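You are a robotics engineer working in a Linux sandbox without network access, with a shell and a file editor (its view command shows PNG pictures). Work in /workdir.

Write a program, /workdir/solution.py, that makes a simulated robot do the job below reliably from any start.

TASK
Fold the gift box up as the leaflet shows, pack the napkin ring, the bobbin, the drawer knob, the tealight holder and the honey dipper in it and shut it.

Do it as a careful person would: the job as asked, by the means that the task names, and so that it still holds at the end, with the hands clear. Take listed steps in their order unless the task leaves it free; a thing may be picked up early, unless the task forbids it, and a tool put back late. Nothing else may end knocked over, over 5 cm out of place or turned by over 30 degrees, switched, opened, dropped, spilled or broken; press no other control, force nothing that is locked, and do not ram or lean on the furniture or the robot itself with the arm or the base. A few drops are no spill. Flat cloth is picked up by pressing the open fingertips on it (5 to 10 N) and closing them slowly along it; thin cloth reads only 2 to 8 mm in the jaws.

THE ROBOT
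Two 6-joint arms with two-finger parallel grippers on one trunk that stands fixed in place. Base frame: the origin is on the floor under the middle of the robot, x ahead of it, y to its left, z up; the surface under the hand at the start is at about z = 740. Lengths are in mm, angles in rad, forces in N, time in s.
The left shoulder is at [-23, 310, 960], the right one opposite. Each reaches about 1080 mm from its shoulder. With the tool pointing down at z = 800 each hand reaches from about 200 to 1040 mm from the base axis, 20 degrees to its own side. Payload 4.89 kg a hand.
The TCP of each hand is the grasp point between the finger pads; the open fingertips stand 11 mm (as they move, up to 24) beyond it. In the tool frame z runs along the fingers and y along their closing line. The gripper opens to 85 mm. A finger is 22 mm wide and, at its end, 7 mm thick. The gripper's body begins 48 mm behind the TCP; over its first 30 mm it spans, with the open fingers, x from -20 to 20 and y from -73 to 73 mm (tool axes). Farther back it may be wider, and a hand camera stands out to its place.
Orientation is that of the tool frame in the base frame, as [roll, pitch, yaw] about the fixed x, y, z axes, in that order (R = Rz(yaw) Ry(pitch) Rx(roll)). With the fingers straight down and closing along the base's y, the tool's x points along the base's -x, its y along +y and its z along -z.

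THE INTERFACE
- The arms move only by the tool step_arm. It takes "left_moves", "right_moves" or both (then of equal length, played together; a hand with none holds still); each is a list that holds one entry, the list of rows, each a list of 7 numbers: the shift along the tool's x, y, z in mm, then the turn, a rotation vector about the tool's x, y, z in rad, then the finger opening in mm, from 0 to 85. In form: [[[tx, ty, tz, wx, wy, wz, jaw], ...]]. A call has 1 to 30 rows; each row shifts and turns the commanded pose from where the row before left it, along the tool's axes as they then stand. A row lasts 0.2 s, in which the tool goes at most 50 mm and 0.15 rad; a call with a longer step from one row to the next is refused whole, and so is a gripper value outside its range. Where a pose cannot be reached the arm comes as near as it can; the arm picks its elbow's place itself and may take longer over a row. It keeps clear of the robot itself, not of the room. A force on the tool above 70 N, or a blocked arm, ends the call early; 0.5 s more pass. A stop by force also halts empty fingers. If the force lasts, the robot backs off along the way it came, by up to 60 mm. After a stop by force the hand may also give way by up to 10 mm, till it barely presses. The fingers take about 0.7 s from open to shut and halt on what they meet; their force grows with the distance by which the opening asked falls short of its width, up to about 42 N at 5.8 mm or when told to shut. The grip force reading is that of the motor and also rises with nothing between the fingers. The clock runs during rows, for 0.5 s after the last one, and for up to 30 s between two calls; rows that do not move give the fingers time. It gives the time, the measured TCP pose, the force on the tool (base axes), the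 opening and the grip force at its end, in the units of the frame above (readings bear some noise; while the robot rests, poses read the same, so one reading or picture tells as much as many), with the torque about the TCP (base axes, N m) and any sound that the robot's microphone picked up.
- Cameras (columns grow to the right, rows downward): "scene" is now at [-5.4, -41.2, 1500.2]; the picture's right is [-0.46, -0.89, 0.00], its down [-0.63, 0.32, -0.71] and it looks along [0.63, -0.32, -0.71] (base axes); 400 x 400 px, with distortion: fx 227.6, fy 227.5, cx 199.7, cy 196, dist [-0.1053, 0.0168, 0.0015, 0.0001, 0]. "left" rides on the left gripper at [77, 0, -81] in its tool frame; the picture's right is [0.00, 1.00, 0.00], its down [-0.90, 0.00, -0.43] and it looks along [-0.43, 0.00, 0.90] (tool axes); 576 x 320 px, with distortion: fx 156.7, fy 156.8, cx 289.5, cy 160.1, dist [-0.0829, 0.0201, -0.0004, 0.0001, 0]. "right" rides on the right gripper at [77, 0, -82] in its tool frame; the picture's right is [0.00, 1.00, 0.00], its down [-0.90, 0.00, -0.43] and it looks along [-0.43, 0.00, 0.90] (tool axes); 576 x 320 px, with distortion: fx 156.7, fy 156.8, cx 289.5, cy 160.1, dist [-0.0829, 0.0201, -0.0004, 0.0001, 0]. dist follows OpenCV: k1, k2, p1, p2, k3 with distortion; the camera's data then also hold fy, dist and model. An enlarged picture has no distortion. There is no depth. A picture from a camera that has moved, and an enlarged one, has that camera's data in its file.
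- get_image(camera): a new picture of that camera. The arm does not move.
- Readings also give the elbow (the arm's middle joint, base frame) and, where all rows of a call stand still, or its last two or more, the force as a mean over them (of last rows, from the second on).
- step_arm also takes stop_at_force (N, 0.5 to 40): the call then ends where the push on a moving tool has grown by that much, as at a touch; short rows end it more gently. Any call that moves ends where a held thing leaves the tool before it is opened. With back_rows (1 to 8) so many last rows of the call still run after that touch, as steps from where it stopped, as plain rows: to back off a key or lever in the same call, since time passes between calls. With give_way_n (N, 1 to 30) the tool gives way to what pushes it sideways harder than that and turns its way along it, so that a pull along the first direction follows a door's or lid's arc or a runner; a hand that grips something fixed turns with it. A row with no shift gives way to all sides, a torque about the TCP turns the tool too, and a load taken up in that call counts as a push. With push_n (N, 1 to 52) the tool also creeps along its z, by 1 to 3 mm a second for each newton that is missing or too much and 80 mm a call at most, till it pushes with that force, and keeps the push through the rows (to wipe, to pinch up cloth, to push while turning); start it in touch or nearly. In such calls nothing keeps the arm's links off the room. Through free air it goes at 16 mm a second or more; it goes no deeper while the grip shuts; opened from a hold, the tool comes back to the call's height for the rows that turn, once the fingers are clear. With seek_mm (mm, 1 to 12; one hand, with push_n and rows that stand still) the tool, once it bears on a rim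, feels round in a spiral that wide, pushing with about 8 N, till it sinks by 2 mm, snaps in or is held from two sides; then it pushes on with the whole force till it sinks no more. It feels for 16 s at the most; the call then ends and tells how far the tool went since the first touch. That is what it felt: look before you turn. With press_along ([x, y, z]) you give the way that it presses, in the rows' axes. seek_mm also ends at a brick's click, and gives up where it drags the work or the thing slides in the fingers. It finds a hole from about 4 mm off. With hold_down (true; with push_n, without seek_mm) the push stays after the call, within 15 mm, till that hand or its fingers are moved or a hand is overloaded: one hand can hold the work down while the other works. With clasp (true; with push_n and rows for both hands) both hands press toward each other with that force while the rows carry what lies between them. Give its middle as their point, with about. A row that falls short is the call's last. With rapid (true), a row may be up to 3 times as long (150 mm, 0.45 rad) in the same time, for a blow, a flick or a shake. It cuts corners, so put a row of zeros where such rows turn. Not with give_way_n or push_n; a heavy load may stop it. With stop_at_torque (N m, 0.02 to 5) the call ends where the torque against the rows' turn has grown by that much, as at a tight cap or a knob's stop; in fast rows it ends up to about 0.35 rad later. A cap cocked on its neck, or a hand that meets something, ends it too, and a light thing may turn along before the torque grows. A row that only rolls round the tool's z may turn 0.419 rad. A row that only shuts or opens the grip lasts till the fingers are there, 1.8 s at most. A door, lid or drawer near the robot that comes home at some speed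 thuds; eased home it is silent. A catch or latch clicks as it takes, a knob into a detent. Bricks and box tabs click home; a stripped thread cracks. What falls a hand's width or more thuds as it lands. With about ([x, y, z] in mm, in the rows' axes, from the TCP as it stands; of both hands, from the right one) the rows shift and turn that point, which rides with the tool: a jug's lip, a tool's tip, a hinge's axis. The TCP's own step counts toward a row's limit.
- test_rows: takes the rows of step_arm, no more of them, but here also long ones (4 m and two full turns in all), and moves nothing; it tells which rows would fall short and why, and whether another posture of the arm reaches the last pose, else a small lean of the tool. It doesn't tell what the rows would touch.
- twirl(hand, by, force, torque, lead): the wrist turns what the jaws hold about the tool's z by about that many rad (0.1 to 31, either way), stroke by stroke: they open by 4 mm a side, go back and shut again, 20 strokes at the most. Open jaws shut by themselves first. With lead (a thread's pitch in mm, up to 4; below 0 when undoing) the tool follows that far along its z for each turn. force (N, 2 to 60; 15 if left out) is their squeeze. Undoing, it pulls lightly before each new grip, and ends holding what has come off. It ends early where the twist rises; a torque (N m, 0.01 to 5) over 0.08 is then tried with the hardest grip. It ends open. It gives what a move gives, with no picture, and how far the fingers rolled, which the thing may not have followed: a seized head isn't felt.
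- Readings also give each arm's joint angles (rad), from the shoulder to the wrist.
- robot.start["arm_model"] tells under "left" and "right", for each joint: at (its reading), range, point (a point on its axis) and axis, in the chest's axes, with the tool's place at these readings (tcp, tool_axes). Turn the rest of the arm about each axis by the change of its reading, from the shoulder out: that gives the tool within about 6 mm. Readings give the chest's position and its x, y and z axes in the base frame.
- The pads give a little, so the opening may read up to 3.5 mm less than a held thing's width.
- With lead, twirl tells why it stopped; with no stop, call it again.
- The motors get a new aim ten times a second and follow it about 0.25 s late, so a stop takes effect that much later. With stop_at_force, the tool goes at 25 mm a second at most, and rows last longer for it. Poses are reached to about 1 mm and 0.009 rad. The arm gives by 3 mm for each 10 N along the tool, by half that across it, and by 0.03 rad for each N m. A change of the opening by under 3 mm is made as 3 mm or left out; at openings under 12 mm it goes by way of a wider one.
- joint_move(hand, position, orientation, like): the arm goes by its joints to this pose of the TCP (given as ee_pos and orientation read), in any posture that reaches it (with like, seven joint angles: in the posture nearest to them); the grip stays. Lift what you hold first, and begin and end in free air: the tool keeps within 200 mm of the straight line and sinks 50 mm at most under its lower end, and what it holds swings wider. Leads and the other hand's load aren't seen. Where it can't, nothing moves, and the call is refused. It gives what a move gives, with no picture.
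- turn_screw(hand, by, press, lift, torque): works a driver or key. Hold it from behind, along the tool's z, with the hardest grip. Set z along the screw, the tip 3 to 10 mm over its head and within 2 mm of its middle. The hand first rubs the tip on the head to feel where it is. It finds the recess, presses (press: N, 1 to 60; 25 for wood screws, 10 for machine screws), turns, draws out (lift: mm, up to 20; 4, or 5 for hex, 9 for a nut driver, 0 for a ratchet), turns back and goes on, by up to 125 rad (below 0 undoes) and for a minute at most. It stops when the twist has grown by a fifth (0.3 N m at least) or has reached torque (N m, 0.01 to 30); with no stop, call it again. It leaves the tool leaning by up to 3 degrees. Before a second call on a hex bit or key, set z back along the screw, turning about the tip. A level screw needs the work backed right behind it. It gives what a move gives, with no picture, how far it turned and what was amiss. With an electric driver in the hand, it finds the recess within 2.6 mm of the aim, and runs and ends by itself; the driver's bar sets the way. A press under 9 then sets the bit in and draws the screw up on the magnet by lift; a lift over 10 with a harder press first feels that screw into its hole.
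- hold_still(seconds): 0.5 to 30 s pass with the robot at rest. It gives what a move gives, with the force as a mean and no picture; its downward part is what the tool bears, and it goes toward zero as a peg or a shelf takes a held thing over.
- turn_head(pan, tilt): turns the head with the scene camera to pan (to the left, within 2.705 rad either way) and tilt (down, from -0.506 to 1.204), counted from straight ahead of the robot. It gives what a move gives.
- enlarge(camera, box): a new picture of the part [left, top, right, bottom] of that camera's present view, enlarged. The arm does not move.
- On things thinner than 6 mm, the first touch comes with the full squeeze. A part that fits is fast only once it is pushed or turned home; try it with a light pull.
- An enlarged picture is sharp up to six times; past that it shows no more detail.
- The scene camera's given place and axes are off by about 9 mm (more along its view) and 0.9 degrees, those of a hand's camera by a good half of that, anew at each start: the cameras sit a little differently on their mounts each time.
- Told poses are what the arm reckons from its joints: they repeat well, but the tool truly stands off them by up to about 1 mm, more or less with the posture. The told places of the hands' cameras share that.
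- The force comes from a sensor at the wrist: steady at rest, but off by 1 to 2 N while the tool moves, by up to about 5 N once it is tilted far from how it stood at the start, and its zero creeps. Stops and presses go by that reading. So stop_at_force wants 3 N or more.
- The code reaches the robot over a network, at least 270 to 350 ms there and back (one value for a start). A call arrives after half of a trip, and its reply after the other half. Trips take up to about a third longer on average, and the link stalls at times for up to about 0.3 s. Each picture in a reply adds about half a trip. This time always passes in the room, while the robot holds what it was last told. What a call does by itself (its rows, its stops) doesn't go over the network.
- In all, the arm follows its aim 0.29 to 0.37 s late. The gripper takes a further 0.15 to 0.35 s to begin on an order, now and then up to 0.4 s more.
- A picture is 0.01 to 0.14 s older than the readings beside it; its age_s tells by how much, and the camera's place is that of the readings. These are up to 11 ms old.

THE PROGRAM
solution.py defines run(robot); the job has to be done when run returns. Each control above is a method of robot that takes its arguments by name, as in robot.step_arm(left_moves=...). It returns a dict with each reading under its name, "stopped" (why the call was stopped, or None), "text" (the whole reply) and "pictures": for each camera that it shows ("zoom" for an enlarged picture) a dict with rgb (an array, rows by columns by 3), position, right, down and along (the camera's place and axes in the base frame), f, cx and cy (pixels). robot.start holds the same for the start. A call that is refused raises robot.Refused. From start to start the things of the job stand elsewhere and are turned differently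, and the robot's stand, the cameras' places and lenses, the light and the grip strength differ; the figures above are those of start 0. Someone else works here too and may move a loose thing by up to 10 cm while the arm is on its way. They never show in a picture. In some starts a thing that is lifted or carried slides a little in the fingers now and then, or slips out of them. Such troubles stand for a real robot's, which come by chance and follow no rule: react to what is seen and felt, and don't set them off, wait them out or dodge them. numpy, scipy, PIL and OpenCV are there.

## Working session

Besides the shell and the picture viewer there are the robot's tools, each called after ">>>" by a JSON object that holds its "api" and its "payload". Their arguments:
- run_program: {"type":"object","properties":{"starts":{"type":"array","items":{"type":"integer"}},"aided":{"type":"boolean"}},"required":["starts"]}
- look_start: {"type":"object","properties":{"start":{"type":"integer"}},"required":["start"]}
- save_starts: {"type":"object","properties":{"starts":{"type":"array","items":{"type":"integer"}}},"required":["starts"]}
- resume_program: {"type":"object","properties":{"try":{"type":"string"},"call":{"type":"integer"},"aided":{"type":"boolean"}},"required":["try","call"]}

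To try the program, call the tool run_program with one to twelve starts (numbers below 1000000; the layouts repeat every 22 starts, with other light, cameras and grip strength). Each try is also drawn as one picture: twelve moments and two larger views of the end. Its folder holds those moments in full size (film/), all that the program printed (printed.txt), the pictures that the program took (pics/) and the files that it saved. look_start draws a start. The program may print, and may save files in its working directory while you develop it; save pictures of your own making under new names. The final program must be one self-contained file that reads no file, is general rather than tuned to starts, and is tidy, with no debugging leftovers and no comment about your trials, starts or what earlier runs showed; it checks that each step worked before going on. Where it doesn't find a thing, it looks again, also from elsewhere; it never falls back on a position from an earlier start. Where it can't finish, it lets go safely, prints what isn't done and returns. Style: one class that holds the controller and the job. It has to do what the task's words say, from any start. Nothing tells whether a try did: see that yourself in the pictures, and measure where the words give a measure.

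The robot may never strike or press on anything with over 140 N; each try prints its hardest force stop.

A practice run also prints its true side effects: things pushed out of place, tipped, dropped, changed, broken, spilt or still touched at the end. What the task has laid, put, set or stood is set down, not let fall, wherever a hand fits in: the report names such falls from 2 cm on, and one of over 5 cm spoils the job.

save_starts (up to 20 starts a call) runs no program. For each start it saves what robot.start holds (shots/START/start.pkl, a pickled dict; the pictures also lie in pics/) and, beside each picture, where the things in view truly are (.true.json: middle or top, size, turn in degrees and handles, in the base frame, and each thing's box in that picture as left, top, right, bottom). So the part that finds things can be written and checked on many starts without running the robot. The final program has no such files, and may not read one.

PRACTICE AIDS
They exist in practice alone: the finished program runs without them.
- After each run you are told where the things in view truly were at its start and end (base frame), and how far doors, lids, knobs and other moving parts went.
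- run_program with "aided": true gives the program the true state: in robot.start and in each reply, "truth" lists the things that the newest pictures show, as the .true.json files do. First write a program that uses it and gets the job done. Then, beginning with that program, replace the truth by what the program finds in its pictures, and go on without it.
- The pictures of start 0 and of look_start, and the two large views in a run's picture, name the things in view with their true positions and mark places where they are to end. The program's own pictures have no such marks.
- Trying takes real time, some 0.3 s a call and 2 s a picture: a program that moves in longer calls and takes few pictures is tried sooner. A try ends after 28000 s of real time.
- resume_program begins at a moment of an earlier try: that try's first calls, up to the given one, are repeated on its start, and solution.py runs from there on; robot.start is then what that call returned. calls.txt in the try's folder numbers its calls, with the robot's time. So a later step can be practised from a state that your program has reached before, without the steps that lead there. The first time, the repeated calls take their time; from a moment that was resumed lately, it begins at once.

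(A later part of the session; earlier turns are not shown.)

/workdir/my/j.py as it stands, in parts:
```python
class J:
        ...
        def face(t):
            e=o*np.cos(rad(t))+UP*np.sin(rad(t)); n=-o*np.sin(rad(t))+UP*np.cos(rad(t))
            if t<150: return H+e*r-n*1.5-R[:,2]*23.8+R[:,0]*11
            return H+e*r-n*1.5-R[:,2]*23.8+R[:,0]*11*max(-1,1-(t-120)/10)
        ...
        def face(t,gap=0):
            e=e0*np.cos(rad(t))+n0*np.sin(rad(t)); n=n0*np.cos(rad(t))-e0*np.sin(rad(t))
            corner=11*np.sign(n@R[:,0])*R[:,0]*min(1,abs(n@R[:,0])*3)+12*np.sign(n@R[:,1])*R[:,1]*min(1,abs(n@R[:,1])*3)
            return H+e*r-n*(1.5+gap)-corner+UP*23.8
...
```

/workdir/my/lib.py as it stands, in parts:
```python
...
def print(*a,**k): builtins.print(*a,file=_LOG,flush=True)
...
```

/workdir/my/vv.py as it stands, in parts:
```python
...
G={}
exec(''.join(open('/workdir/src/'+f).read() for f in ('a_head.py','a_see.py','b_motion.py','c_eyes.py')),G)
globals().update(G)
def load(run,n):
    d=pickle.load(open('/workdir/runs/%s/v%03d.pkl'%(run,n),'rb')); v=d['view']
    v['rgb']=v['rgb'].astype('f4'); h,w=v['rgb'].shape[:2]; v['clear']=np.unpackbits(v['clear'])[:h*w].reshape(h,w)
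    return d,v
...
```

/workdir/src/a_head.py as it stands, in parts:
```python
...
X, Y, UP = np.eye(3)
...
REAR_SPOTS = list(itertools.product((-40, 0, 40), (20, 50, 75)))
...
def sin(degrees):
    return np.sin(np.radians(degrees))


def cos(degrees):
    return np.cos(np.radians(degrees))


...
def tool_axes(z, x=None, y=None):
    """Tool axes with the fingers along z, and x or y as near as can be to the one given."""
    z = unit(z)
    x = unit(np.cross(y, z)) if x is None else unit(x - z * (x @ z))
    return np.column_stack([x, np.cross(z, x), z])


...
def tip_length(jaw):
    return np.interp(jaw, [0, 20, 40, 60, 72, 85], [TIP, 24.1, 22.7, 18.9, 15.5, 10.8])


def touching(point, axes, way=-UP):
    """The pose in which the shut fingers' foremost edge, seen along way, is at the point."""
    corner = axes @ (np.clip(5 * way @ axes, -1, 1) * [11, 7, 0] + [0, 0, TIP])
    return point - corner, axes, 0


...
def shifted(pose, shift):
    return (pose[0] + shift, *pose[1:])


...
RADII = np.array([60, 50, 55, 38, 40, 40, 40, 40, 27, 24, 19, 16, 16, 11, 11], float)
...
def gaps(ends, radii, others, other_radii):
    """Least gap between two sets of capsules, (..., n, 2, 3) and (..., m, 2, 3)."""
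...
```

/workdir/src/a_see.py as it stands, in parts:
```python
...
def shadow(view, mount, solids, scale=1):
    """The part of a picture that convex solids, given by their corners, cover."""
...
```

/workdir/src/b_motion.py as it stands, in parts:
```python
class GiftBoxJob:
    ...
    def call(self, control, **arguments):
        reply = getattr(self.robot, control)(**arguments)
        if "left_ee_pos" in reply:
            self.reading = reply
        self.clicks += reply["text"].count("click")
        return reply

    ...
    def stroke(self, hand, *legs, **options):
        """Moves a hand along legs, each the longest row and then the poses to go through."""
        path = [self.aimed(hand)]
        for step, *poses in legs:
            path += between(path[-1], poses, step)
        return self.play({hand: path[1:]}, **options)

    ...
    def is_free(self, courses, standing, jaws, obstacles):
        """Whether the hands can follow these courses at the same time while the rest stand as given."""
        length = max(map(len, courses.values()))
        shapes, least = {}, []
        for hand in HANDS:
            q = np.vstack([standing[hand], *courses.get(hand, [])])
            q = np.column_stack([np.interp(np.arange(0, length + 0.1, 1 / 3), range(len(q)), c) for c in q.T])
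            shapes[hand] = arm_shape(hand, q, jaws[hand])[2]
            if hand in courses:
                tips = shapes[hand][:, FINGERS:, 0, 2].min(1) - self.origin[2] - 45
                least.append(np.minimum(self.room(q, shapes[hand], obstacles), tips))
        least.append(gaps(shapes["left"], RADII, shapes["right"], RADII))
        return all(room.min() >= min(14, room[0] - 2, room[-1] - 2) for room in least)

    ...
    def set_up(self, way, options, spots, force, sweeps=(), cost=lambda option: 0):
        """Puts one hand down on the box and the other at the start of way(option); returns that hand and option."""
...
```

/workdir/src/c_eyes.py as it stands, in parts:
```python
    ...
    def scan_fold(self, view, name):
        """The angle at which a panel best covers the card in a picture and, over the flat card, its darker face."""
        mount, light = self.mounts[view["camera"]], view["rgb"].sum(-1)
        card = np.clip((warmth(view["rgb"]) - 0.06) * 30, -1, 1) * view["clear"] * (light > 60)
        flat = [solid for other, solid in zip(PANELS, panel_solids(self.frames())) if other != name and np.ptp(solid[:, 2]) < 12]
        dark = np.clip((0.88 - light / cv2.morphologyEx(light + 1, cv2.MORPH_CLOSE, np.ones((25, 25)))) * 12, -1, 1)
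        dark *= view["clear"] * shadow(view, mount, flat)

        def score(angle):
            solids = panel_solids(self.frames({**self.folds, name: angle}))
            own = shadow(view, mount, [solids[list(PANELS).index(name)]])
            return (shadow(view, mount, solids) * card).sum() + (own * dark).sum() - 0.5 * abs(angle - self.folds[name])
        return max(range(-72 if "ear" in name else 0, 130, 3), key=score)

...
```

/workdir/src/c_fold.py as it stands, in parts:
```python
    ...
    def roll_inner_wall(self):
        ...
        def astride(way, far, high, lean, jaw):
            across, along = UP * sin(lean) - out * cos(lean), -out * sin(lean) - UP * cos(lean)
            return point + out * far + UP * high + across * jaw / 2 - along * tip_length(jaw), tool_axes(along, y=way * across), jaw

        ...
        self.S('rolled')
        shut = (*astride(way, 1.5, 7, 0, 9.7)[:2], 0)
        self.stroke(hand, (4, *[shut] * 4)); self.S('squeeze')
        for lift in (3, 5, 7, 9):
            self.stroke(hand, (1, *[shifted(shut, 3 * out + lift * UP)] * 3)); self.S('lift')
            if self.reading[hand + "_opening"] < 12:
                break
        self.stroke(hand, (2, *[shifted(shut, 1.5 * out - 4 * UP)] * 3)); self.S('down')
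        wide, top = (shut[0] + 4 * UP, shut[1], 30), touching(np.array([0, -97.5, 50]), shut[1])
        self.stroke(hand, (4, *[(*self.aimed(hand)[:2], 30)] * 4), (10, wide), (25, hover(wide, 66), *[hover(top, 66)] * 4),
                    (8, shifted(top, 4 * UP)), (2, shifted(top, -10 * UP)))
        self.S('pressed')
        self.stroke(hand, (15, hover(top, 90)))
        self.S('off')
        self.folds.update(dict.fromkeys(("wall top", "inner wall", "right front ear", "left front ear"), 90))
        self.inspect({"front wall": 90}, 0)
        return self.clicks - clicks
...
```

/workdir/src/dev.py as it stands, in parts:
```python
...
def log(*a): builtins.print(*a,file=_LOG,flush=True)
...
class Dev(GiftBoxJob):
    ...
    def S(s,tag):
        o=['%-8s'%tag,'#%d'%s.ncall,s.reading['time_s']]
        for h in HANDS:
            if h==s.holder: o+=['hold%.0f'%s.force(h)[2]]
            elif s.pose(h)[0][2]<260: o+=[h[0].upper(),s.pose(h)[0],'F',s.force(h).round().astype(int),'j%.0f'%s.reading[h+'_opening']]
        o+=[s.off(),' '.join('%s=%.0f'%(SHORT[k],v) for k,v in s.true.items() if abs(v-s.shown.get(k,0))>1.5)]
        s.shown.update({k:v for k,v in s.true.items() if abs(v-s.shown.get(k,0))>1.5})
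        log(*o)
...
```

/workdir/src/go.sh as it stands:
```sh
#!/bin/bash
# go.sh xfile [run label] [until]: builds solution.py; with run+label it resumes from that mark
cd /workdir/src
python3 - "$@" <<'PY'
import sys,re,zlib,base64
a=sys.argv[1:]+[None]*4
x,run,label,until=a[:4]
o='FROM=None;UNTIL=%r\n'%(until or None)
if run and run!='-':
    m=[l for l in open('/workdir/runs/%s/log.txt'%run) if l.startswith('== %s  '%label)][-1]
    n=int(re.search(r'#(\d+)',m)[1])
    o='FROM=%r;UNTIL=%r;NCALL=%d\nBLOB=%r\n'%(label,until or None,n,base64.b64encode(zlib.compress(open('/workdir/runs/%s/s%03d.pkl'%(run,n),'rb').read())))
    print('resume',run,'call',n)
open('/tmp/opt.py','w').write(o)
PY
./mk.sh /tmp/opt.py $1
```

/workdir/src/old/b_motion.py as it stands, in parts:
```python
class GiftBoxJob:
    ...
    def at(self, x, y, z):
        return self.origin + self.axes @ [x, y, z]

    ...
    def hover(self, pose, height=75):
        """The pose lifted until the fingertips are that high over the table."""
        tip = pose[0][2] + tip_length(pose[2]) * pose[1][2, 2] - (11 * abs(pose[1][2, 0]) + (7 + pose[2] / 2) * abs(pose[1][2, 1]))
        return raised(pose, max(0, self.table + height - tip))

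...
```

```bash
cd /workdir; cat > my/lg.sh <<'EOF'
#!/bin/bash
# lg.sh run from [to]: short log
sed -n "/^== $2/,/^== ${3:-NEVER}/p" /workdir/runs/$1/log.txt | sed -E 's/ \[[0-9. ]+\] d\[/ d[/; s/  +/ /g; s/\[ /[/g' | grep -v '^ *[~^]*$' | cut -c1-${W:-170}
EOF
chmod +x my/lg.sh; my/lg.sh 064_start4 "right side"
```

```text
== right side #65 t=112 cpu=7
plan right 1 spot [-20. 70.] az 80 tilt 35 room 24 cpu 1.2
 fit [67, 68] ok [(172, 275), (161, 177)] d[-0.3 0.4] -0.2 |
floor -1.6 #72 126.8 hold47 R [162.2 -1.3 24.9] F [1 0 1] j0 d[-0.3 -0.3] -0.2 
push #74 130.1 hold48 R [154.2 -0.3 25.4] F [23 -2 1] j0 d[-0.6 -0.6] -0.3 
t45 #75 132.3 hold47 R [141.3 -0.8 58.1] F [17 -3 8] j0 d[-1.2 -0.6] -0.5 RS=43
rest #76 134.3 hold47 R [159.9 0.3 26.4] F [0 0 1] j0 d[-1.2 -0.7] -0.5 RS=18
top #77 140.1 hold47 R [74.9 0.6 44.3] F [24 1 22] j0 d[-0.9 -1. ] -0.7 RBE=-41 RS=152 RFE=-41
back #79 153.8 hold47 R [129.9 0.7 114.1] F [0 0 0] j0 d[-1.3 -1.2] -0.7 RBE=-45 RS=96 RFE=-45
 fit [82] ok [(379, 537)] d[-0.8 -0.1] 0.2 RS 96(96)+-0.6 RFE -42(-45)+-4.8 RBE -43(-45)+-4.8 |
 fit [82] ok [(376, 510)] d[-0.8 -0.1] 0.2 RS 96(96)+-0.6 RFE -44(-45)+-5.9 RBE -46(-45)+-7.5 |
== left side #82 t=160 cpu=8
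plan left 1 spot [-20. -70.] az 320 tilt 25 room 24 cpu 1.4
 fit [84, 85] ok [(401, 428), (305, 367)] d[-1.2 -0.3] 0.1 |
top #88 177.6 L [-72. -1.1 44.5] F [-19 3 21] j0 hold45 d[3.4 -0.4] -0.7 LBE=-31 LS=149 LFE=-32
back #90 192.3 L [-142.6 -0.1 117. ] F [-2 -2 0] j0 hold46 d[4. -0.4] -0.9 LBE=-41 LS=95 LFE=-41
 fit [93] ok [(452, 595)] d[-1.4 -0. ] -0.1 LS 96(95)+-0.4 LFE -41(-41)+-0.7 LBE -41(-41)+-0.7 |
 fit [93] ok [(452, 597)] d[-1.4 -0. ] -0.1 LS 96(95)+-0.4 LFE -41(-41)+-0.7 LBE -41(-41)+-0.7 |
== right front ear #93 t=199 cpu=10
plan right 0 spot [0. 70.] az 60 tilt 35 room 24 cpu 0.8
 fit [95, 96] ok [(188, 212), (218, 242)] d[-0.6 0.4] -0.2 |
top #100 219.1 hold34 R [78.7 -61.4 41.2] F [0 -1 1] j0 d[-0.5 -0.4] -0.4 RS=84 RFE=172
off #102 227.2 hold34 R [128.2 -70.3 97.1] F [1 0 0] j0 d[-0.4 -0.4] -0.2 RS=87 RFE=98
 fit [105] ok [(461, 505)] d[-1.4 -0. ] 0.0 RFE 94(98)+-5.5 RS 88(87)+-0.7 |
 fit [105] ok [(461, 504)] d[-1.3 0.1] 0.0 RFE 98(98)+-4.8 RS 88(87)+-0.7 |
== left front ear #105 t=234 cpu=11
plan right 1 spot [0. 70.] az 80 tilt 35 room 24 cpu 1.6
 fit [107, 108] ok [(164, 183), (182, 198)] d[-1. 0.3] -0.0 |
top #112 253.4 hold35 R [-78.2 -61. 41.5] F [1 -1 1] j0 d[-0.5 -0.3] -0.3 LS=86 LFE=170
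off #114 262.4 hold35 R [-127.1 -69.6 97.9] F [0 1 1] j0 d[-0.1 -0.5] -0.3 LS=89 LFE=97
 fit [117] ok [(437, 481)] d[-1.3 0.3] -0.1 LFE 91(97)+-7.5 LS 90(89)+-0.4 |
 fit [117] ok [(437, 481)] d[-1.3 0.3] -0.1 LFE 99(97)+-7.3 LS 90(89)+-0.4 |
== right back ear #117 t=269 cpu=13
plan left 0 spot [0. -70.] az 280 tilt 25 room 24 cpu 0.8
 fit [119, 120] ok [(167, 179), (313, 351)] d[-0.3 -0. ] -0.3 |
top #124 289.0 L [78.1 61.2 42.2] F [0 0 1] j0 hold34 d[-1.3 0.1] -0.1 RBE=172 RS=85
off #126 297.1 L [128. 69.6 99.5] F [1 0 0] j0 hold34 d[-1.1 0.1] -0.2 RBE=98 RS=87
 fit [129] ok [(389, 468)] d[1. 0.5] -0.0 RBE 93(98)+-5.4 RS 88(87)+-0.7 |
 fit [129] ok [(390, 466)] d[1. 0.4] -0.1 RBE 98(98)+-5.1 RS 88(87)+-0.7 |
== left back ear #129 t=302 cpu=15
plan left 1 spot [0. -70.] az 280 tilt 35 room 24 cpu 1.0
 fit [131, 132] ok [(249, 281), (226, 249)] d[-0.3 -0.4] -0.2 |
top #136 321.0 L [-78.6 61.2 42.6] F [1 0 1] j0 hold34 d[1.1 0.4] -0.0 LBE=172 LS=84
off #138 329.1 L [-127.7 69.9 99.2] F [1 0 0] j0 hold33 d[1.1 0.2] -0.0 LBE=99 LS=87
 fit [141] ok [(380, 405)] d[-1.6 0.4] -0.1 LBE 92(99)+-7.5 LS 88(87)+-0.5 |
 fit [141] ok [(386, 409)] d[-1.6 0.3] -0.1 LBE 105(99)+-6.3 LS 88(87)+-0.5 |
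== front #141 t=334 cpu=16
plan right 1 spot [0. 75.] az 80 tilt 35 room 24 cpu 0.5
 fit [143, 144] ok [(151, 173), (77, 118)] d[1.1 0.8] -0.1 | LBE 105(99)
floor -1.6 #148 349.5 hold40 R [0.1 -220.6 24.9] F [0 0 3] j0 d[-1.1 -0.2] -0.2 
push #150 352.6 hold40 R [0.8 -212. 25.1] F [-1 -22 4] j0 d[-0.4 0.5] -0.2 
t45 #151 354.8 hold39 R [1.4 -196.7 58.7] F [1 -12 8] j0 d[-0.2 1.5] -0.2 WT=15 IW=34
rest #152 356.8 hold39 R [0.5 -218.2 25.9] F [1 0 1] j0 d[-0.2 1.5] -0.2 WT=2 IW=14
up #153 363.0 hold39 R [0.8 -101. 112.3] F [2 -3 2] j0 d[0.3 1.2] -0.2 FW=84 WT=9 IW=24
over #154 368.0 hold39 R [1.2 -73.9 59.5] F [2 6 10] j0 d[0.5 1.1] -0.4 RS=90 FW=90 RFE=92 LFE=92 WT=98 IW=54
off #156 377.1 hold39 R [0.4 -143.6 140.2] F [1 -1 0] j0 d[0.4 0.6] -0.5 LS=90 FW=51 RFE=89 LFE=90 WT=57 IW=30
 fit [159] ok [(243, 244)] d[-1.1 -0.5] -0.2 FW 50(51)+-1.8 | LBE 105(99) RFE 98(89) LFE 99(89)
 fit [159] ok [(241, 242)] d[-1.1 -0.7] -0.1 FW 50(51)+-1.8 | LBE 105(99) RFE 98(89) LFE 99(89)
== roll #159 t=383 cpu=17
plan right 0 spot [0. 75.] az 80 tilt 35 room 24 cpu 0.5
 fit [161, 162] ok [(148, 178), (307, 320)] d[-0.6 -0.5] -0.4 | LBE 105(99) RFE 98(89) LFE 99(89)
on #165 397.6 hold38 R [-0.1 -95.1 75.9] F [0 -2 2] j55 d[-0.5 -0.9] -0.3 FW=89 RFE=98 LFE=97
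rolled #166 402.1 hold38 R [0.4 -92.6 40.7] F [-2 4 12] j23 d[-0.2 -0.9] -0.3 FW=90 RFE=92 LFE=92 WT=98 IW=59
squeeze #167 404.8 hold37 R [0.7 -93.9 40.8] F [-3 13 20] j22 d[0. -1.1] -0.1 FW=89 RFE=90 LFE=90 IW=63
lift #168 407.2 hold37 R [0.7 -94.7 40.9] F [2 19 12] j21 d[0.2 -1.4] -0.1 WT=95 IW=65
lift #169 409.1 hold37 R [0.9 -95.3 40.8] F [2 17 7] j21 d[0.2 -1.9] -0.1 IW=67
lift #170 410.8 hold38 R [0.9 -95.8 40.8] F [3 17 2] j21 d[0.5 -2.2] -0.3 WT=93
lift #171 413.3 hold38 R [0.6 -97.7 41.3] F [4 11 -1] j18 d[0.4 -2.8] -0.4 WT=83 IW=82
down #172 416.1 hold36 R [0.6 -97.8 41.3] F [-7 5 33] j18 d[0.3 -3. ] -0.5 IW=84
pressed #173 423.6 hold36 R [0.1 -97.2 75.8] F [-4 0 30] j0 d[0.5 -2.6] -0.4 FW=45 RFE=92 LFE=92 WT=64 IW=60
off #174 425.4 hold37 R [0.3 -97.8 113.9] F [0 0 1] j0 d[0.5 -2.5] -0.4 LFE=94 WT=57 IW=48
 fit [177] ok [(310, 363)] d[-1.1 -0.1] -0.1 FW 90(46)+-8.0 | LBE 105(99) WT 90(57) IW 90(48)
 fit [177] ok [(356, 380)] d[-1.2 0.1] -0.1 FW 37(46)+-4.1 | LBE 105(99) WT 90(57) IW 90(48)
clicks 0
== RW #177 t=431 cpu=18
plan left 1 spot [-50. 185.] az 300 tilt 35 room 24 cpu 1.4
 fit [179, 180] FAILED [(142, 144), (129, 370)] d[-1.4 0.1] -0.1 | LBE 105(99) FW 37(46) WT 90(57) IW 90(48)
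 fit [183] ok [(433, 466)] d[0.7 0.8] -0.0 | LBE 105(99) FW 37(46) WT 90(57) IW 90(48)
plan left 1 spot [-50. 185.] az 300 tilt 35 room 24 cpu 1.6
floor -2.6 #188 456.4 L [150.5 249.5 23.9] F [0 1 1] j0 hold49 d[0.6 1. ] 0.0 
push #190 459.6 L [141.5 252. 25.4] F [27 2 0] j0 hold50 d[2. 1.6] 0.6 
t45 #191 461.8 L [131.2 252.3 51.7] F [20 4 10] j0 hold49 d[2.2 2. ] 0.6 RW=43
rest #192 463.6 L [147.4 249.8 27. ] F [1 0 1] j0 hold49 d[2.3 2. ] 0.6 RW=18
top #193 469.5 L [65.9 250.1 32. ] F [7 1 9] j0 hold49 d[2.6 2. ] 0.7 RW=172
back #195 474.5 L [118.2 250.6 114.6] F [1 0 0] j0 hold49 d[2.6 2. ] 0.7 RW=97
 fit [198] ok [(332, 354)] d[0.3 0.3] -0.0 RW 100(97)+-1.0 | LBE 105(99) FW 37(46) WT 90(57) IW 90(48)
 fit [198] ok [(331, 353)] d[0.3 0.3] -0.0 RW 100(97)+-1.0 | LBE 105(99) FW 37(46) WT 90(57) IW 90(48)
== flap #198 t=481 cpu=21
plan left 0 spot [-50. 185.] az 300 tilt 35 room 24 cpu 1.3
 fit [200, 201] FAILED [(85, 88), (124, 357)] d[0.3 0.3] -0.0 | LBE 105(99) FW 37(46) WT 90(57) IW 90(48)
 fit [203] ok [(414, 447)] d[-0.9 0.8] -0.0 | LBE 105(99) FW 37(46) WT 90(57) IW 90(48)
plan left 0 spot [-50. 185.] az 340 tilt 25 room 24 cpu 1.2
floor -2.5 #208 501.8 L [-1.5 401. 24. ] F [0 1 2] j0 hold50 d[-0.9 0.7] -0.0 
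push #210 505.0 L [1.2 393. 24.8] F [3 27 5] j0 hold50 d[-0.9 0.2] -0.1 
t45 #211 507.4 L [1.9 382.5 51.7] F [0 21 13] j0 hold49 d[-1.6 -0.2] -0.4 flap=43
rest #212 510.1 L [1.2 399. 25.7] F [0 0 0] j0 hold49 d[-1.6 -0.2] -0.4 flap=18
top #213 514.9 L [0.9 335.9 47.7] F [0 3 3] j0 hold49 d[-1.6 -0.2] -0.4 flap=131
back #214 517.5 L [0.3 373.2 114. ] F [0 0 0] j0 hold50 d[-1.6 -0.2] -0.4 flap=67
 fit [217] ok [(277, 298)] d[-1.6 0.6] -0.1 flap 68(67)+-1.0 | LBE 105(99) FW 37(46) WT 90(57) IW 90(48)
 fit [217] ok [(278, 298)] d[-1.6 0.7] -0.1 flap 68(67)+-1.0 | LBE 105(99) FW 37(46) WT 90(57) IW 90(48)
== LW #217 t=523 cpu=24
plan left 1 spot [20. 185.] az 0 tilt 35 room 24 cpu 1.6
 fit [219, 220] ok [(307, 311), (179, 205)] d[-1.2 1. ] -0.1 | LBE 105(99) FW 37(46) WT 90(57) IW 90(48)
top #223 539.7 L [-69.7 250. 32.7] F [-7 -2 9] j0 hold44 d[-1.6 0.6] -0.3 LW=172
back #225 545.4 L [-130.7 250.6 115.2] F [-2 -1 0] j0 hold45 d[-1.5 0.8] -0.2 LW=97
 fit [228] ok [(298, 343)] d[-1.5 0.9] -0.1 LW 97(97)+-0.6 | LBE 105(99) FW 37(46) WT 90(57) IW 90(48)
 fit [228] ok [(270, 348)] d[-1.2 1. ] -0.2 LW 119(97)+-8.0 | LBE 105(99) FW 37(46) WT 90(57) IW 90(48)
 WRONG {'left lid wing': (119, 96.6)}
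== raise #228 t=551 cpu=26
plan right 1 spot [40. -15.] az 180 tilt 45 room 7 cpu 0.6
 ! 565.5 right hand out of reach, approached as far as the arm can: row 16 (row 16: the arm would meet the other arm; short by 8.0 mm and 0.017 rad)
Traceback (most recent call last):
 File "solution.py", line 1563, in run
 if go: s.mark(label); f()
 File "solution.py", line 1180, in raise_lid
 hand, option = self.set_up(poses, options, FRONT_SPOTS, 25, [{"back wall": 50}, {"back wall": 90, "lid": 12}])
 File "solution.py", line 805, in set_up
 hand, option, hold = self.approach(move)
 File "solution.py", line 789, in approach
 result, before = move(), self.corners()
 File "solution.py", line 803, in move
 self.travel({hand: ways[index][0], OTHER[hand]: hover(hold, 85)})
 File "solution.py", line 728, in travel
 stop = self.play(paths, rapid=True)
 File "solution.py", line 591, in play
 raise Trouble("a hand could not reach its place")
<run_path>.Trouble: a hand could not reach its place
```

```bash
cd /workdir; my/lg.sh 064_start16 front RW; my/lg.sh 064_start16 raise | sed -E 's/\|.*//'; grep -n "WRONG\|FAILED\|!" runs/064_start16/log.txt | cut -c1-150 | head -20
```

```text
== front #136 t=344 cpu=14
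plan right 0 spot [0. 50.] az 0 tilt 25 room 24 cpu 0.4
 fit [138, 139] ok [(203, 238), (70, 88)] d[0.7 -0.6] -0.0 |
floor -2.9 #143 359.0 hold40 R [-0.1 -220.6 23.6] F [0 2 1] j0 d[1.4 -1. ] 0.1 
push #145 362.6 hold40 R [-0.2 -213.8 23.7] F [-1 -22 2] j0 d[1.8 -0.7] -0.0 
t45 #146 364.9 hold40 R [0.4 -196.3 55.6] F [-1 -8 4] j0 d[2. -0.2] -0.0 WT=15 IW=38
rest #147 366.9 hold40 R [0. -220.5 26.4] F [-1 1 0] j0 d[1.9 -0.3] -0.1 WT=2 IW=17
up #148 373.1 hold40 R [0.1 -102.7 112.3] F [0 -1 2] j0 d[2.2 -0.4] -0.2 FW=82 WT=9 IW=29
over #149 378.2 hold39 R [0.6 -76.1 57.9] F [1 4 6] j0 d[2.2 -0.6] -0.2 LS=87 FW=89 WT=34 LFE=90 IW=119 RFE=92
off #151 387.2 hold40 R [-0.2 -144.8 140.2] F [0 1 0] j0 d[2.6 -1.3] -0.2 FW=51 WT=17 IW=70
 fit [154] ok [(357, 369)] d[1.6 -1.3] -0.1 FW 43(51)+-1.4 | WT 57(17) LFE 101(88) IW 28(70) RFE 97(92)
 fit [154] ok [(377, 391)] d[1.6 -1.5] -0.1 FW 43(51)+-1.4 | WT 57(17) LFE 101(88) IW 28(70) RFE 97(92)
== roll #154 t=394 cpu=15
plan left 0 spot [0. 50.] az 120 tilt 45 room 20 cpu 0.4
 fit [158, 159] ok [(305, 330), (155, 190)] d[1.3 -1.2] 0.4 | FW 43(51) WT 57(17) LFE 101(88) IW 28(70) RFE 97(92)
on #162 416.7 L [-0.7 -94.6 74.7] F [0 -1 0] j55 hold36 d[2.6 1.2] 0.2 FW=87 LFE=100 RFE=95
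 ! 422.8 stopped in row 18 (left hand): the held thing left the tool; the commanded pose is now the measured one
 ! 425.1 stopped in row 1 (left hand): the held thing left the tool; the commanded pose is now the measured one
rolled #165 426.3 L [-0.2 -93.7 34.8] F [-1 2 2] j17 hold37 d[2.8 1. ] 0.0 FW=90 WT=44 LFE=90 IW=124 RFE=90
squeeze #166 428.3 L [-0.2 -97.4 33.1] F [0 6 2] j9 hold37 d[2.9 0.9] 0.1 WT=57 IW=122
lift #167 430.8 L [-0.2 -97.8 33. ] F [0 12 -4] j9 hold37 d[2.9 0.9] 0.1 
down #168 433.0 L [-0.2 -97.9 32.9] F [-2 12 11] j9 hold36 d[2.9 0.7] 0.1 
pressed #169 440.5 L [0. -98. 73.7] F [-2 4 21] j0 hold36 d[2.9 0.6] 0.1 LS=90 FW=49 WT=35 LFE=87 IW=88
off #170 443.3 L [0.7 -97.4 113.5] F [0 0 0] j0 hold37 d[2.9 0.7] 0.1 WT=32 IW=74
 fit [175] ok [(304, 356)] d[0.3 -0.6] -0.1 FW 90(49)+-4.0 | LS 85(90) WT 90(32) IW 90(74)
 fit [175] ok [(395, 421)] d[0.6 -0.1] -0.0 FW 28(49)+-3.8 | LS 85(90) WT 90(32) IW 90(74)
 WRONG {'front wall': (28, 48.8)}
clicks 0
== RW #175 t=457 cpu=16
== raise #219 t=570 cpu=20
plan left 0 spot [40. -45.] az 180 tilt 35 room 24 cpu 0.3
 fit [221, 222] ok [(195, 207), (98, 120)] d[1.1 1.2] -0.1 
pinched #225 583.7 L [87.2 299.4 34.4] F [3 -2 2] j3 hold25 d[1.2 0.8] 0.2 RW=99
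up #226 587.5 L [87. 40.4 189.4] F [4 6 -7] j3 hold26 d[2.2 -58.9] -0.4 lid=11 RW=101
off #228 596.1 L [78.5 222.2 228.2] F [-1 -1 0] j30 hold26 d[2.5 -5.3] 0.2 RW=97
 fit [231] ok [(253, 293)] d[0.8 2.3] -0.1 BW 32(33)+-0.7 
 fit [231] ok [(252, 292)] d[0.8 2.3] -0.1 BW 32(33)+-0.7 
== honey dipper #231 t=604 cpu=21
refind honey dipper 3.3 [0.6046196737430437] #233 608.5 R [-42.8 -434.6 110.8] F [-1 1 -1] j47 d[0.9 2.2] -0.2 lid=-1 BW=33
lifted #236 615.6 R [-43.5 -434.4 111.1] F [-1 1 -2] j14 d[0.9 2.2] -0.2 
down #239 622.2 R [-4.6 64. 33.3] F [-1 1 1] j14 d[0.9 2.3] -0.2 
set (array([10.1, 54.5, 13. ]), 0.14124940345879367) #241 626.2 R [-4.3 64.3 110.7] F [0 1 -1] j85 d[0.9 2.3] -0.2 
== tealight holder #241 t=626 cpu=21
refind tealight holder 1.0 [1.1306030340963518] #244 636.4 L [325.3 -362.6 101.8] F [0 -1 1] j79 d[0.7 2.2] -0.1 
lifted #247 643.3 L [325.4 -362.3 109.3] F [0 -1 1] j54 d[0.7 2.2] -0.1 
down #250 650.2 L [-42.6 -3.5 34.6] F [0 1 0] j54 d[0.8 2.3] -0.1 
things [] #254 656.8 L [100.5 -219.4 256.6] F [-1 0 1] j85 d[0.8 2.2] -0.1 
things [0.7] #256 659.7 d[0.9 2.3] -0.2 
 found ('tealig', array([0.2, -1.8]))
set (array([-31.6, -3.3, 13. ]), 132.41493867347833) #256 659.7 d[0.9 2.3] -0.2 
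== napkin ring #256 t=660 cpu=22
refind napkin ring 0.8 [0.9695578011622309] #258 663.3 L [209.9 -355.2 102.8] F [-1 -1 2] j68 d[0.7 2.2] -0.1 
lifted #261 670.3 L [210.6 -355.1 110. ] F [-1 -1 1] j44 d[0.7 2.2] -0.1 
down #264 677.6 L [38.9 16.7 30.6] F [-1 -1 2] j44 d[0.8 2.3] -0.1 BW=31
set (array([39.3, 11. , 13. ]), 87.41493867347833) #266 681.4 L [38.8 16.7 107.1] F [-1 -2 1] j85 d[0.8 2.3] -0.1 
== bobbin #266 t=681 cpu=23
refind bobbin 1.3 [0.6587611651197827] #268 685.0 L [265.1 -228.5 103.8] F [0 1 0] j57 d[0.8 2.2] -0.1 
lifted #271 692.4 L [265. -228.3 108. ] F [-1 0 0] j32 d[0.8 2.2] -0.1 
down #274 699.0 L [-3.4 -45.4 28.7] F [-1 0 2] j32 d[0.8 2.2] -0.1 
things [1.9] #278 706.0 L [99.5 -218.2 257.8] F [-1 -1 1] j85 d[0.8 2.2] -0.1 
 found ('bobbin', array([-24.2, -125.2]))
set (array([-113. , -112.2, 13. ]), -47.585061326521675) #278 706.0 L [99.5 -218.2 257.8] F [-1 -1 1] j85 d[0.8 2.2] -0.1 
refind bobbin inf [] #280 709.3 L [-120.3 -111.9 108.1] F [-1 0 0] j57 d[0.8 2.3] -0.1 
things [] #282 712.1 L [155. -233.6 257.2] F [0 0 0] j85 d[0.8 2.2] -0.1 
things [0.9] #284 714.9 d[0.9 2.3] -0.2 
 found ('bobbin', array([24.4, 44.6]))
refind bobbin 51.7 [1.7488696615844344] #286 718.1 L [44.1 -33.9 104.3] F [-1 -1 1] j57 d[0.8 2.3] -0.1 
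refind bobbin 3.1 [3.0553169127945603, 0.46087242479499735] #288 720.5 L [-4.5 -49.3 104.8] F [-1 0 0] j57 d[0.8 2.2] -0.1 
lifted #291 727.5 L [-4.5 -49.6 109.5] F [-1 -1 0] j32 d[0.8 2.3] -0.1 FW=44
down #294 733.4 L [-4.5 -46. 29.6] F [-1 0 1] j32 d[0.8 2.3] -0.1 
set (array([-3.7, -47.1, 13. ]), 108.45245240638849) #296 737.2 L [-4.7 -46. 106.7] F [-1 0 0] j85 d[0.8 2.3] -0.1 
== drawer knob #296 t=737 cpu=25
refind drawer knob 2.5 [0.4364649735812588] #298 740.5 L [119.8 -397.6 107. ] F [0 -1 1] j58 d[0.7 2.3] -0.1 
lifted #301 747.7 L [119.1 -397.4 111.3] F [-1 -1 1] j34 d[0.7 2.3] -0.1 
down #304 754.5 L [41.3 -40.7 31.8] F [0 0 2] j34 d[0.8 2.3] -0.2 
things [1.5] #308 761.4 L [2.4 -273.8 257.2] F [-1 -1 0] j85 d[0.8 2.3] -0.1 
 found ('drawer', array([-103.1, 119.9]))
set (array([55.9, 113.8, 13. ]), 87.41493867347833) #308 761.4 L [2.4 -273.8 257.2] F [-1 -1 0] j85 d[0.8 2.3] -0.1 
Traceback (most recent call last):
 File "solution.py", line 1563, in run
 if go: s.mark(label); f()
 File "solution.py", line 1553, in <lambda>
 for n in THINGS: yield n, lambda: s.pack(n)
 File "solution.py", line 1471, in pack
 self.carry(name, places)
 File "solution.py", line 1298, in carry
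 hand, take, put, heading, place = self.plan_carry(name, places())
 File "solution.py", line 1292, in plan_carry
 raise Trouble(f"no hand can take the {name} to its place")
<run_path>.Trouble: no hand can take the drawer knob to its place
86:   ! 422.8 stopped in row 18 (left hand): the held thing left the tool; the commanded pose is now the measured one
87:   ! 425.1 stopped in row 1 (left hand): the held thing left the tool; the commanded pose is now the measured one
96:   WRONG {'front wall': (28, 48.8)}
127:   WRONG {'left lid wing': (119, 96.4)}
```

```bash
cd /workdir; ls src/old; grep -l "click" runs/*/log.txt runs/*/printed.txt 2>/dev/null | head -20
```

```text
a_head.py
b_motion.py
c_fold.py
dev.py
mock.py
t1.py
t2.py
x1.py
x10.py
x11.py
x12.py
x13.py
x14.py
x15.py
x16.py
x17.py
x18.py
x19.py
x2.py
x20.py
x21.py
x22.py
x23.py
x24.py
x3.py
x4.py
x5.py
x6.py
x7.py
x8.py
x9.py
runs/046_start15/log.txt
runs/064_start16/log.txt
runs/064_start4/log.txt
```

```bash
cd /workdir; grep -n -B14 -A3 "click" runs/046_start15/log.txt | sed -E 's/  +/ /g' | cut -c1-200 | head -50; grep -l "click" runs/*/*.txt runs/*/*.json 2>/dev/null | head; sed -n '/def raise_front_wall/,/def raise_lid/p' src/old/c_fold.py | cut -c1-200
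```

```text
1-start #1 261.3 hold39 R [ -1.3 -98.9 37.5] F [0.4 9.2 3.2] j10/14 box [-0. -0.5] -3.0 0 IW=109 FW=90 WT=71 LS=91 LBE=-44 RS=91 RBE=-45 tab [6.2 2.7]
2-down #2 263.9 hold38 R [ -1.2 -99. 37.3] F [-0.9 9.7 12. ] j9/25 box [-0. -0.5] -3.0 0 IW=108 FW=90 WT=72 LS=91 LBE=-44 RS=91 RBE=-45 tab [6.2 2.6]
3-down #3 265.8 hold38 R [ -1.2 -99. 37. ] F [-4. 5.6 19.3] j10/24 box [-0. -0.5] -3.0 0 IW=106 FW=90 WT=75 LS=91 LBE=-44 RS=91 RBE=-45 tab [6.2 2.3]
4-open #4 269.0 hold38 R [ -1.1 -99.4 36.5] F [1.6 0.1 0.8] j30/0 box [-0. -0.5] -3.0 0 IW=102 FW=90 WT=77 LS=91 LBE=-44 RS=91 RBE=-45 tab [7.5 2. ]
5-up #5 271.2 hold39 R [ -1.2 -102. 89.3] F [-0.1 0.4 0.5] j30/0 box [-0. -0.5] -3.0 0 IW=101 FW=90 WT=78 LS=91 LBE=-44 RS=91 RBE=-45 tab [7.4 2. ]
6-shut #6 273.8 hold39 R [ -1.6 -100.9 89.6] F [-0.3 -0.2 0.4] j0/19 box [-0. -0.5] -3.0 0 IW=101 FW=90 WT=78 LS=91 LBE=-44 RS=91 RBE=-45 tab [7.4 1.9]
7-over #7 275.2 hold39 R [ 0.1 -100. 77.5] F [0.4 0.2 0.5] j0/19 box [-0. -0.5] -3.0 0 IW=101 FW=90 WT=78 LS=91 LBE=-44 RS=91 RBE=-45 tab [7.4 1.9]
8-press #8 277.0 hold39 R [ 0.4 -99.6 76.1] F [ 0.7 -0.7 1.3] j0/19 box [-0. -0.5] -3.0 0 IW=99 FW=90 WT=80 LS=91 LBE=-44 RS=91 RBE=-45 tab [7.5 1.7]
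9: ! 278.7 heard: click, click
10-press #9 278.7 hold39 R [ 0.3 -99.5 75.8] F [ 2. -0.3 3.6] j0/19 box [-0. -0.5] -3.0 0 IW=98 FW=90 WT=81 LS=91 LBE=-44 RS=91 RBE=-45 tab [7.5 1.7]
11-press #10 280.5 hold38 R [ 0.3 -99.5 75.6] F [ 0.6 -1.2 8.8] j0/18 box [-0. -0.5] -3.0 0 IW=98 FW=90 WT=81 LS=91 LBE=-44 RS=91 RBE=-45 tab [7.5 1.7]
12-press #11 282.3 hold38 R [ 0.1 -99.2 75.2] F [-0.4 -1.1 13.6] j0/16 box [-0. -0.5] -3.0 0 IW=98 FW=90 WT=81 LS=91 LBE=-44 RS=91 RBE=-45 tab [7.5 1.6]
runs/046_start15/log.txt
runs/064_start16/log.txt
runs/064_start4/log.txt
    def raise_front_wall(self, spots, push=21):
        """Lifts the front wall by the inner wall's edge, stands it up and bends its top over."""
        point, out, _ = self.crease("front wall")
        turns = [tool_axes(-UP, x=k * out) for k in (1, -1)]
        ways = [[self.beside((point, out), axes, *place) for place in ((108, 75), (108, 0), (0, 85), (-40, 35))] for axes in turns]
        hand, index = self.set_up(ways, spots, min(50, 1.9 * push))
        axes = turns[index]
        point = self.prise(hand, (point + 50 * out, out, UP), 51, axes, push)[0] - 50 * out
        at = functools.partial(self.beside, (point, out), axes)
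        by_edge = [at(95 * cos(a), 95 * sin(a) - np.interp(a, [5, 30, 60], [9, 10, 14])) for a in (5, 8, 11, *range(15, 56, 5))]
        by_face = [at(radius * cos(a), radius * sin(a)) for a, radius in ((58, 85), (68, 86), (78, 87), (88, 88), (98, 88))]
        self.stroke(hand, (8, *by_edge), (10, *by_face)); self.S('up')
        for a, radius in ((35, 44), (50, 43), (65, 42), (85, 41)):
            self.stroke(hand, (6, at(-radius * sin(a), 47.8 + radius * cos(a)))); self.S('psi%d' % a)
        for a, radius in ((95, 20), (110, 21), (125, 22), (140, 23)):
            self.stroke(hand, (6, at(-22 - radius * sin(a), 47.8 + radius * cos(a)))); self.S('psi%d' % a)
        self.call("hold_still", seconds=5); self.S('dwelt')
        self.stroke(hand, (14, at(-42, 50), at(-20, 70), at(10, 90), at(30, 115))); self.S('off')
        self.folds.update(self.true)
        return hand

    def roll_inner_wall(self, spots):
        """Takes the front wall between the fingers and rolls the inner wall down till its tabs click."""
        point, out, _ = self.crease("front wall")

        def astride(way, far, high, lean, jaw):
            across, along = UP * sin(lean) - out * cos(lean), -out * sin(lean) - UP * cos(lean)
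            return point + out * far + UP * high + across * jaw / 2 - along * tip_length(jaw), tool_axes(along, y=way * across), jaw

        def rolled(way, angle):
            lean = np.interp(angle, [70, 170], [40, 0])
            radius = np.interp(angle, [70, 170], [36, 40])
            far = 1 + 6.7 + radius * sin(angle) - 1.5 * cos(angle)
            return astride(way, 1, 48.5 + radius * cos(angle) + 1.5 * sin(angle) - far * np.tan(np.radians(lean)), lean, far / cos(lean))
        ways = [[astride(way, 80, 80, 40, 85), astride(way, 34, 23, 40, 85), rolled(way, 70), rolled(way, 170)] for way in (1, -1)]
        hand, index = self.set_up(ways, spots, 35)
        way = (1, -1)[index]
        self.stroke(hand, (20, astride(way, 48, 30, 40, 85)), (8, *[astride(way, *p, 40, 85) for p in ((34, 23), (24, 26), (12, 33), (1, 38))])); self.S('wall')
        self.stroke(hand, (4, astride(way, 1, 42, 40, 72), astride(way, 1, 42, 40, 60), astride(way, 1, 40, 40, 55), rolled(way, 70))); self.S('on')
        for A in ([78, 86, 95, 105], [115, 125, 135], [145, 155], [162], [170]):
            self.stroke(hand, (4, *[rolled(way, a) for a in A])); self.S('roll%d' % A[-1])
        place, axes, _ = astride(way, 1.5, 7, 0, 9.7)
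        self.stroke(hand, (4, *[(place, axes, 0)] * 4)); self.S('squeeze')
        self.stroke(hand, (1, (place + 4 * out, axes, 0))); self.S('out')
        self.stroke(hand, (1, (place, axes, 0))); self.S('in')
        self.stroke(hand, (2, (place - 5 * UP, axes, 0))); self.S('down')
        self.stroke(hand, (4, *[(place, axes, 30)] * 4)); self.S('open')
        self.stroke(hand, (30, (place + 80 * UP, axes, 30))); self.S('off')
        self.folds.update(self.true)
        return hand

    def choose(self, ways, hands=HANDS):
        """The hand and the way of working alone that leave the most room for the least travel."""
        best = (0, None)
        for hand, (index, way) in itertools.product(hands, enumerate(ways)):
            q = joints_for(hand, way)
            room = self.room(q, arm_shape(hand, q, [pose[2] for pose in way])[2]).min() - 100 * (np.abs(np.diff(q[:, 5])).max() > 2)
            effort = np.abs(q[0] - joints_for(hand, [self.pose(hand)])[0]).max()
            if room > 0 and min(room, 30) + 20 - effort > best[0]:
                best = (min(room, 30) + 20 - effort, (hand, index))
        if best[1] is None:
            raise Trouble("neither hand can work there")
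        return best[1]

    def slide_blank(self, origin, heading, force=11):
        """Presses the open fingertips on the base and slides the blank to that place and heading."""
        twist = (heading - np.degrees(np.arctan2(self.axes[1, 0], self.axes[0, 0])) + 180) % 360 - 180
        ways = []
        for spin in range(0, 360, 45):
            way = []
            for k in np.linspace(0, 1, 6):
                axes = turn(UP, k * twist) @ self.axes
                spot = self.origin + k * (origin - self.origin) + axes @ [0, 30, CARD]
                way.append((spot + tip_length(80) * UP, leaning(axes @ [cos(spin), sin(spin), 0], 0), 80))
            ways.append([self.hover(way[0]), *way])
        hand, index = self.choose(ways)
        way = ways[index]
        self.travel({hand: way[0], OTHER[hand]: self.resting(OTHER[hand])})
        self.stroke(hand, (30, raised(way[1], 12)), (8, raised(way[1], 2)))
        self.play({hand: [self.aim[hand]] * 3}, push_n=force); self.S('pressed')
        self.stroke(hand, (8, *[raised(pose, 2) for pose in way[2:]]), push_n=force); self.S('slid')
        self.resync(hand)
        self.stroke(hand, (30, self.hover(self.aim[hand], 90)))
```

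```bash
cd /workdir; ls runs/064_start4 | grep -v pkl; ls runs/064_start4/pics | wc -l; ls runs/064_start4/pics | sed -n '200,206p'; python3 - <<'EOF'
import pickle
d=pickle.load(open('/workdir/runs/064_start4/v177.pkl','rb'))
for k in ('gift box','gift box inner wall','gift box wall top','gift box front wall','gift box inside','gift box lid flap'): print(d['truth'].get(k))
EOF
```

```text
calls.txt
film
film.png
log.txt
pics
printed.txt
solution.py
124
{'name': 'gift box', 'centre': [570.0, -187.0, 742.0], 'size': [193.0, 203.0, 3.0], 'yaw': -1.0, 'tilt': 0, 'foot_top_z': [740.0, 743.0]}
{'name': 'gift box inner wall', 'centre': [567.0, -300.0, 794.0], 'handles': [[568.0, -287.0, 802.0]], 'moves': 'turns', 'axis': [-1.0, 0.02, 0.0], 'pivot': [567.0, -321.0, 782.0], 'now': 48.2, 'shut_open': [90.0, 0.0]}
{'name': 'gift box wall top', 'centre': [567.0, -322.0, 779.0], 'moves': 'turns', 'axis': [-1.0, 0.02, 0.0], 'pivot': [567.0, -323.0, 776.0], 'now': 57.1, 'shut_open': [90.0, 0.0]}
{'name': 'gift box front wall', 'centre': [567.0, -306.0, 759.0], 'moves': 'turns', 'axis': [-1.0, 0.02, 0.0], 'pivot': [568.0, -289.0, 741.0], 'now': 45.7, 'shut_open': [90.0, 0.0]}
{'name': 'gift box inside', 'top': [570.0, -186.0, 743.0], 'size': [166.0, 166.0], 'yaw': -1.0}
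{'name': 'gift box lid flap', 'centre': [482.0, 156.0, 741.0], 'handles': [[478.0, 168.0, 741.0]], 'moves': 'turns', 'axis': [0.93, 0.37, 0.0], 'pivot': [490.0, 138.0, 741.0], 'now': 0.0, 'shut_open': [90.0, 0.0]}
```

```bash
cd /workdir/src; cat > ed.py <<'EOF'
def sub(f,a,b,n=1):
    s=open(f).read(); assert s.count(a)>=1,(f,a); open(f,'w').write(s.replace(a,b) if n==0 else s.replace(a,b,n))
def between(f,a,b,new):
    s=open(f).read(); i=s.index(a); j=s.index(b,i) if b else len(s); open(f,'w').write(s[:i]+new+s[j:])
EOF
python3 - <<'EOF'
from ed import *
f='c_fold.py'
between(f,'        self.stroke(hand, (8, *by_edge), (10, *by_face))','        self.call("hold_still", seconds=5)','''        self.stroke(hand, (8, *by_edge), (10, *by_face, at(-2, 62))); self.S('up')
        over = [at(-radius * sin(a), 47.8 + radius * cos(a)) for a, radius in ((25, 15), (45, 16), (65, 18), (78, 22), (87, 30))]
        down = [at(-22 - radius * sin(a), 47.8 + radius * cos(a)) for a, radius in ((95, 20), (110, 21), (125, 22), (140, 23))]
        for p in over: self.stroke(hand, (4, p)); self.S('over')
        self.stroke(hand, (5, *down)); self.S('down')
''')
between(f,'        def astride(way','        wide, top = ','''        def astride(way, far, high, lean, jaw):
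            across, along = UP * sin(lean) - out * cos(lean), -out * sin(lean) - UP * cos(lean)
            return point + out * far + UP * high + across * jaw / 2 - along * tip_length(jaw), tool_axes(along, y=way * across), jaw

        def nipping(way, inside, high, lean):
            jaw = (inside + 1) / cos(lean) if lean > 0 else (inside + 1) * cos(lean) + (high - 48.5) * sin(lean)
            return astride(way, jaw * cos(lean) - inside, high - jaw * sin(lean), lean, jaw)

        def rolled(way, angle):
            return nipping(way, 6.7 + 36 * sin(angle) - 1.5 * cos(angle), 48.5 + 36 * cos(angle) + 1.5 * sin(angle),
                           np.interp(angle, [70, 150], [40, -12]))

        def poses(way):
            return [astride(way, 80, 80, 40, 85), astride(way, 34, 23, 40, 85), rolled(way, 70), rolled(way, 150)]
        hand, way = self.set_up(poses, (1, -1), REAR_SPOTS, 42)
        clicks = self.clicks
        self.stroke(hand, (20, astride(way, 48, 30, 40, 85)),
                    (8, *[astride(way, *place, 40, 85) for place in ((34, 23), (24, 26), (12, 33), (1, 38))]),
                    (4, astride(way, 1, 42, 40, 72), astride(way, 1, 42, 40, 60), astride(way, 1, 40, 40, 55)))
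        self.S('on')
        self.stroke(hand, (4, *[rolled(way, a) for a in range(70, 151, 8)]))
        self.S('rolled')
        nips = [nipping(way, inside, 23.5 - 0.21 * inside, -12) for inside in (22, 18, 14, 10, 7)]
        self.stroke(hand, (4, *nips, *[(*nips[-1][:2], 0)] * 3)); self.S('nipped')
        upright = [(*nipping(way, 8, 20, lean)[:2], 0) for lean in (-8, -4, 0)]
        shut = upright[-1]
        self.stroke(hand, (2, *upright, shifted(shut, -3 * UP))); self.S('upright')
''')
between(f,'        wide, top = ',"        self.S('pressed')",'''        wide, top = (*shut[:2], 30), touching(np.array([0, -97.5, 50]), shut[1])
        self.stroke(hand, (4, *[wide] * 3)); self.S('open')
        self.stroke(hand, (25, hover(wide, 66), *[hover(top, 66)] * 4), (8, shifted(top, 4 * UP)), (2, shifted(top, -10 * UP)))
''')
f='c_eyes.py'
sub(f,'dark *= view["clear"] * shadow(view, mount, flat)','dark *= view["clear"] * shadow(view, mount, flat) * ("ear" in name)')
sub(f,'and, over the flat card, its darker face."""','; an ear over the flat card shows by its darker face."""')
sub(f,'in a picture ; an','in a picture; an')
sub('b_motion.py','''        least.append(gaps(shapes["left"], RADII, shapes["right"], RADII))''','''        least.append(gaps(shapes["left"], RADII, shapes["right"], RADII) - 20)''')
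EOF
./go.sh x26.py 064_start16 front roll
```

```text
resume 064_start16 call 136
```

>>> {"api": "resume_program", "payload": {"try": "064_start16", "call": 136, "aided": true}}

```text
start 16: the program ran to its end; ended at 458 s after 44 calls; force stops 0; side effects: none; picture: runs/065_start16/film.png
truly, at the start (base frame, mm): gift box middle [746.0, 207.0, 741.0], turned 53.0 degrees; napkin ring middle [1022.0, 186.0, 751.0], turned 85.0 degrees; gift box inside top [744.0, 208.0, 743.0], turned 53.0 degrees; bobbin middle [881.0, 124.0, 755.0], turned 32.0 degrees; drawer knob middle [991.0, 92.0, 752.0], turned -140.0 degrees; tealight holder middle [1112.0, 269.0, 751.0], turned -147.0 degrees; honey dipper middle [843.0, 25.0, 752.0], turned -35.0 degrees; gift box lid middle [548.0, 354.0, 741.0], turned to 0.0 degrees (shut 90.0, open 0.0); gift box right lid wing middle [612.0, 445.0, 741.0], turned to 0.0 degrees (shut 90.0, open 0.0); gift box back wall middle [645.0, 282.0, 741.0], turned to -0.0 degrees (shut 90.0, open 0.0); gift box right back ear middle [717.0, 378.0, 741.0], turned to 0.0 degrees (shut 90.0, open 0.0); gift box left lid wing middle [479.0, 267.0, 741.0], turned to 0.0 degrees (shut 90.0, open 0.0); gift box lid flap middle [455.0, 423.0, 741.0], turned to 0.0 degrees (shut 90.0, open 0.0); gift box left back ear middle [573.0, 185.0, 741.0], turned to 0.0 degrees (shut 90.0, open 0.0); gift box right side middle [818.0, 304.0, 741.0], turned to 0.0 degrees (shut 90.0, open 0.0); gift box left side middle [674.0, 110.0, 741.0], turned to 0.0 degrees (shut 90.0, open 0.0)
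truly, at the end (base frame, mm): gift box middle [608.0, 274.0, 742.0], turned 47.0 degrees; napkin ring middle [1022.0, 186.0, 751.0], turned 85.0 degrees; gift box inside top [607.0, 275.0, 743.0], turned 47.0 degrees; bobbin middle [961.0, 314.0, 752.0], turned 32.0 degrees; drawer knob middle [991.0, 92.0, 752.0], turned -140.0 degrees; tealight holder middle [1112.0, 269.0, 751.0], turned -147.0 degrees; honey dipper middle [908.0, -53.0, 751.0], turned 8.0 degrees; gift box lid flap middle [344.0, 522.0, 742.0], turned to 0.0 degrees (shut 90.0, open 0.0); gift box right lid wing middle [502.0, 525.0, 742.0], turned to 0.0 degrees (shut 90.0, open 0.0); gift box lid middle [428.0, 442.0, 741.0], turned to -0.0 degrees (shut 90.0, open 0.0); gift box left lid wing middle [350.0, 364.0, 741.0], turned to 0.0 degrees (shut 90.0, open 0.0); gift box right back ear middle [585.0, 390.0, 765.0], turned to 94.9 degrees (shut 90.0, open 0.0)
truly, parts that move: gift box lid turns from 90 (shut) to 0 (open) degrees: 0 at the start, -0.5 to 0 on the way, -0 at the end; gift box right lid wing turns from 90 (shut) to 0 (open) degrees: 0 at the start, 0 to 0 on the way, 0 at the end; gift box back wall turns from 90 (shut) to 0 (open) degrees: -0 at the start, -0 to 0.4 on the way, -0 at the end; gift box right back ear turns from 90 (shut) to 0 (open) degrees: 0 at the start, -78.9 to 167.4 on the way, 94.9 at the end; gift box left lid wing turns from 90 (shut) to 0 (open) degrees: 0 at the start, 0 to 0 on the way, 0 at the end; gift box lid flap turns from 90 (shut) to 0 (open) degrees: 0 at the start, 0 to 0 on the way, 0 at the end; gift box left back ear turns from 90 (shut) to 0 (open) degrees: 0 at the start, -75.3 to 172 on the way, 98.1 at the end; gift box right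 side turns from 90 (shut) to 0 (open) degrees: 0 at the start, 0 to 161.2 on the way, 91.3 at the end
```

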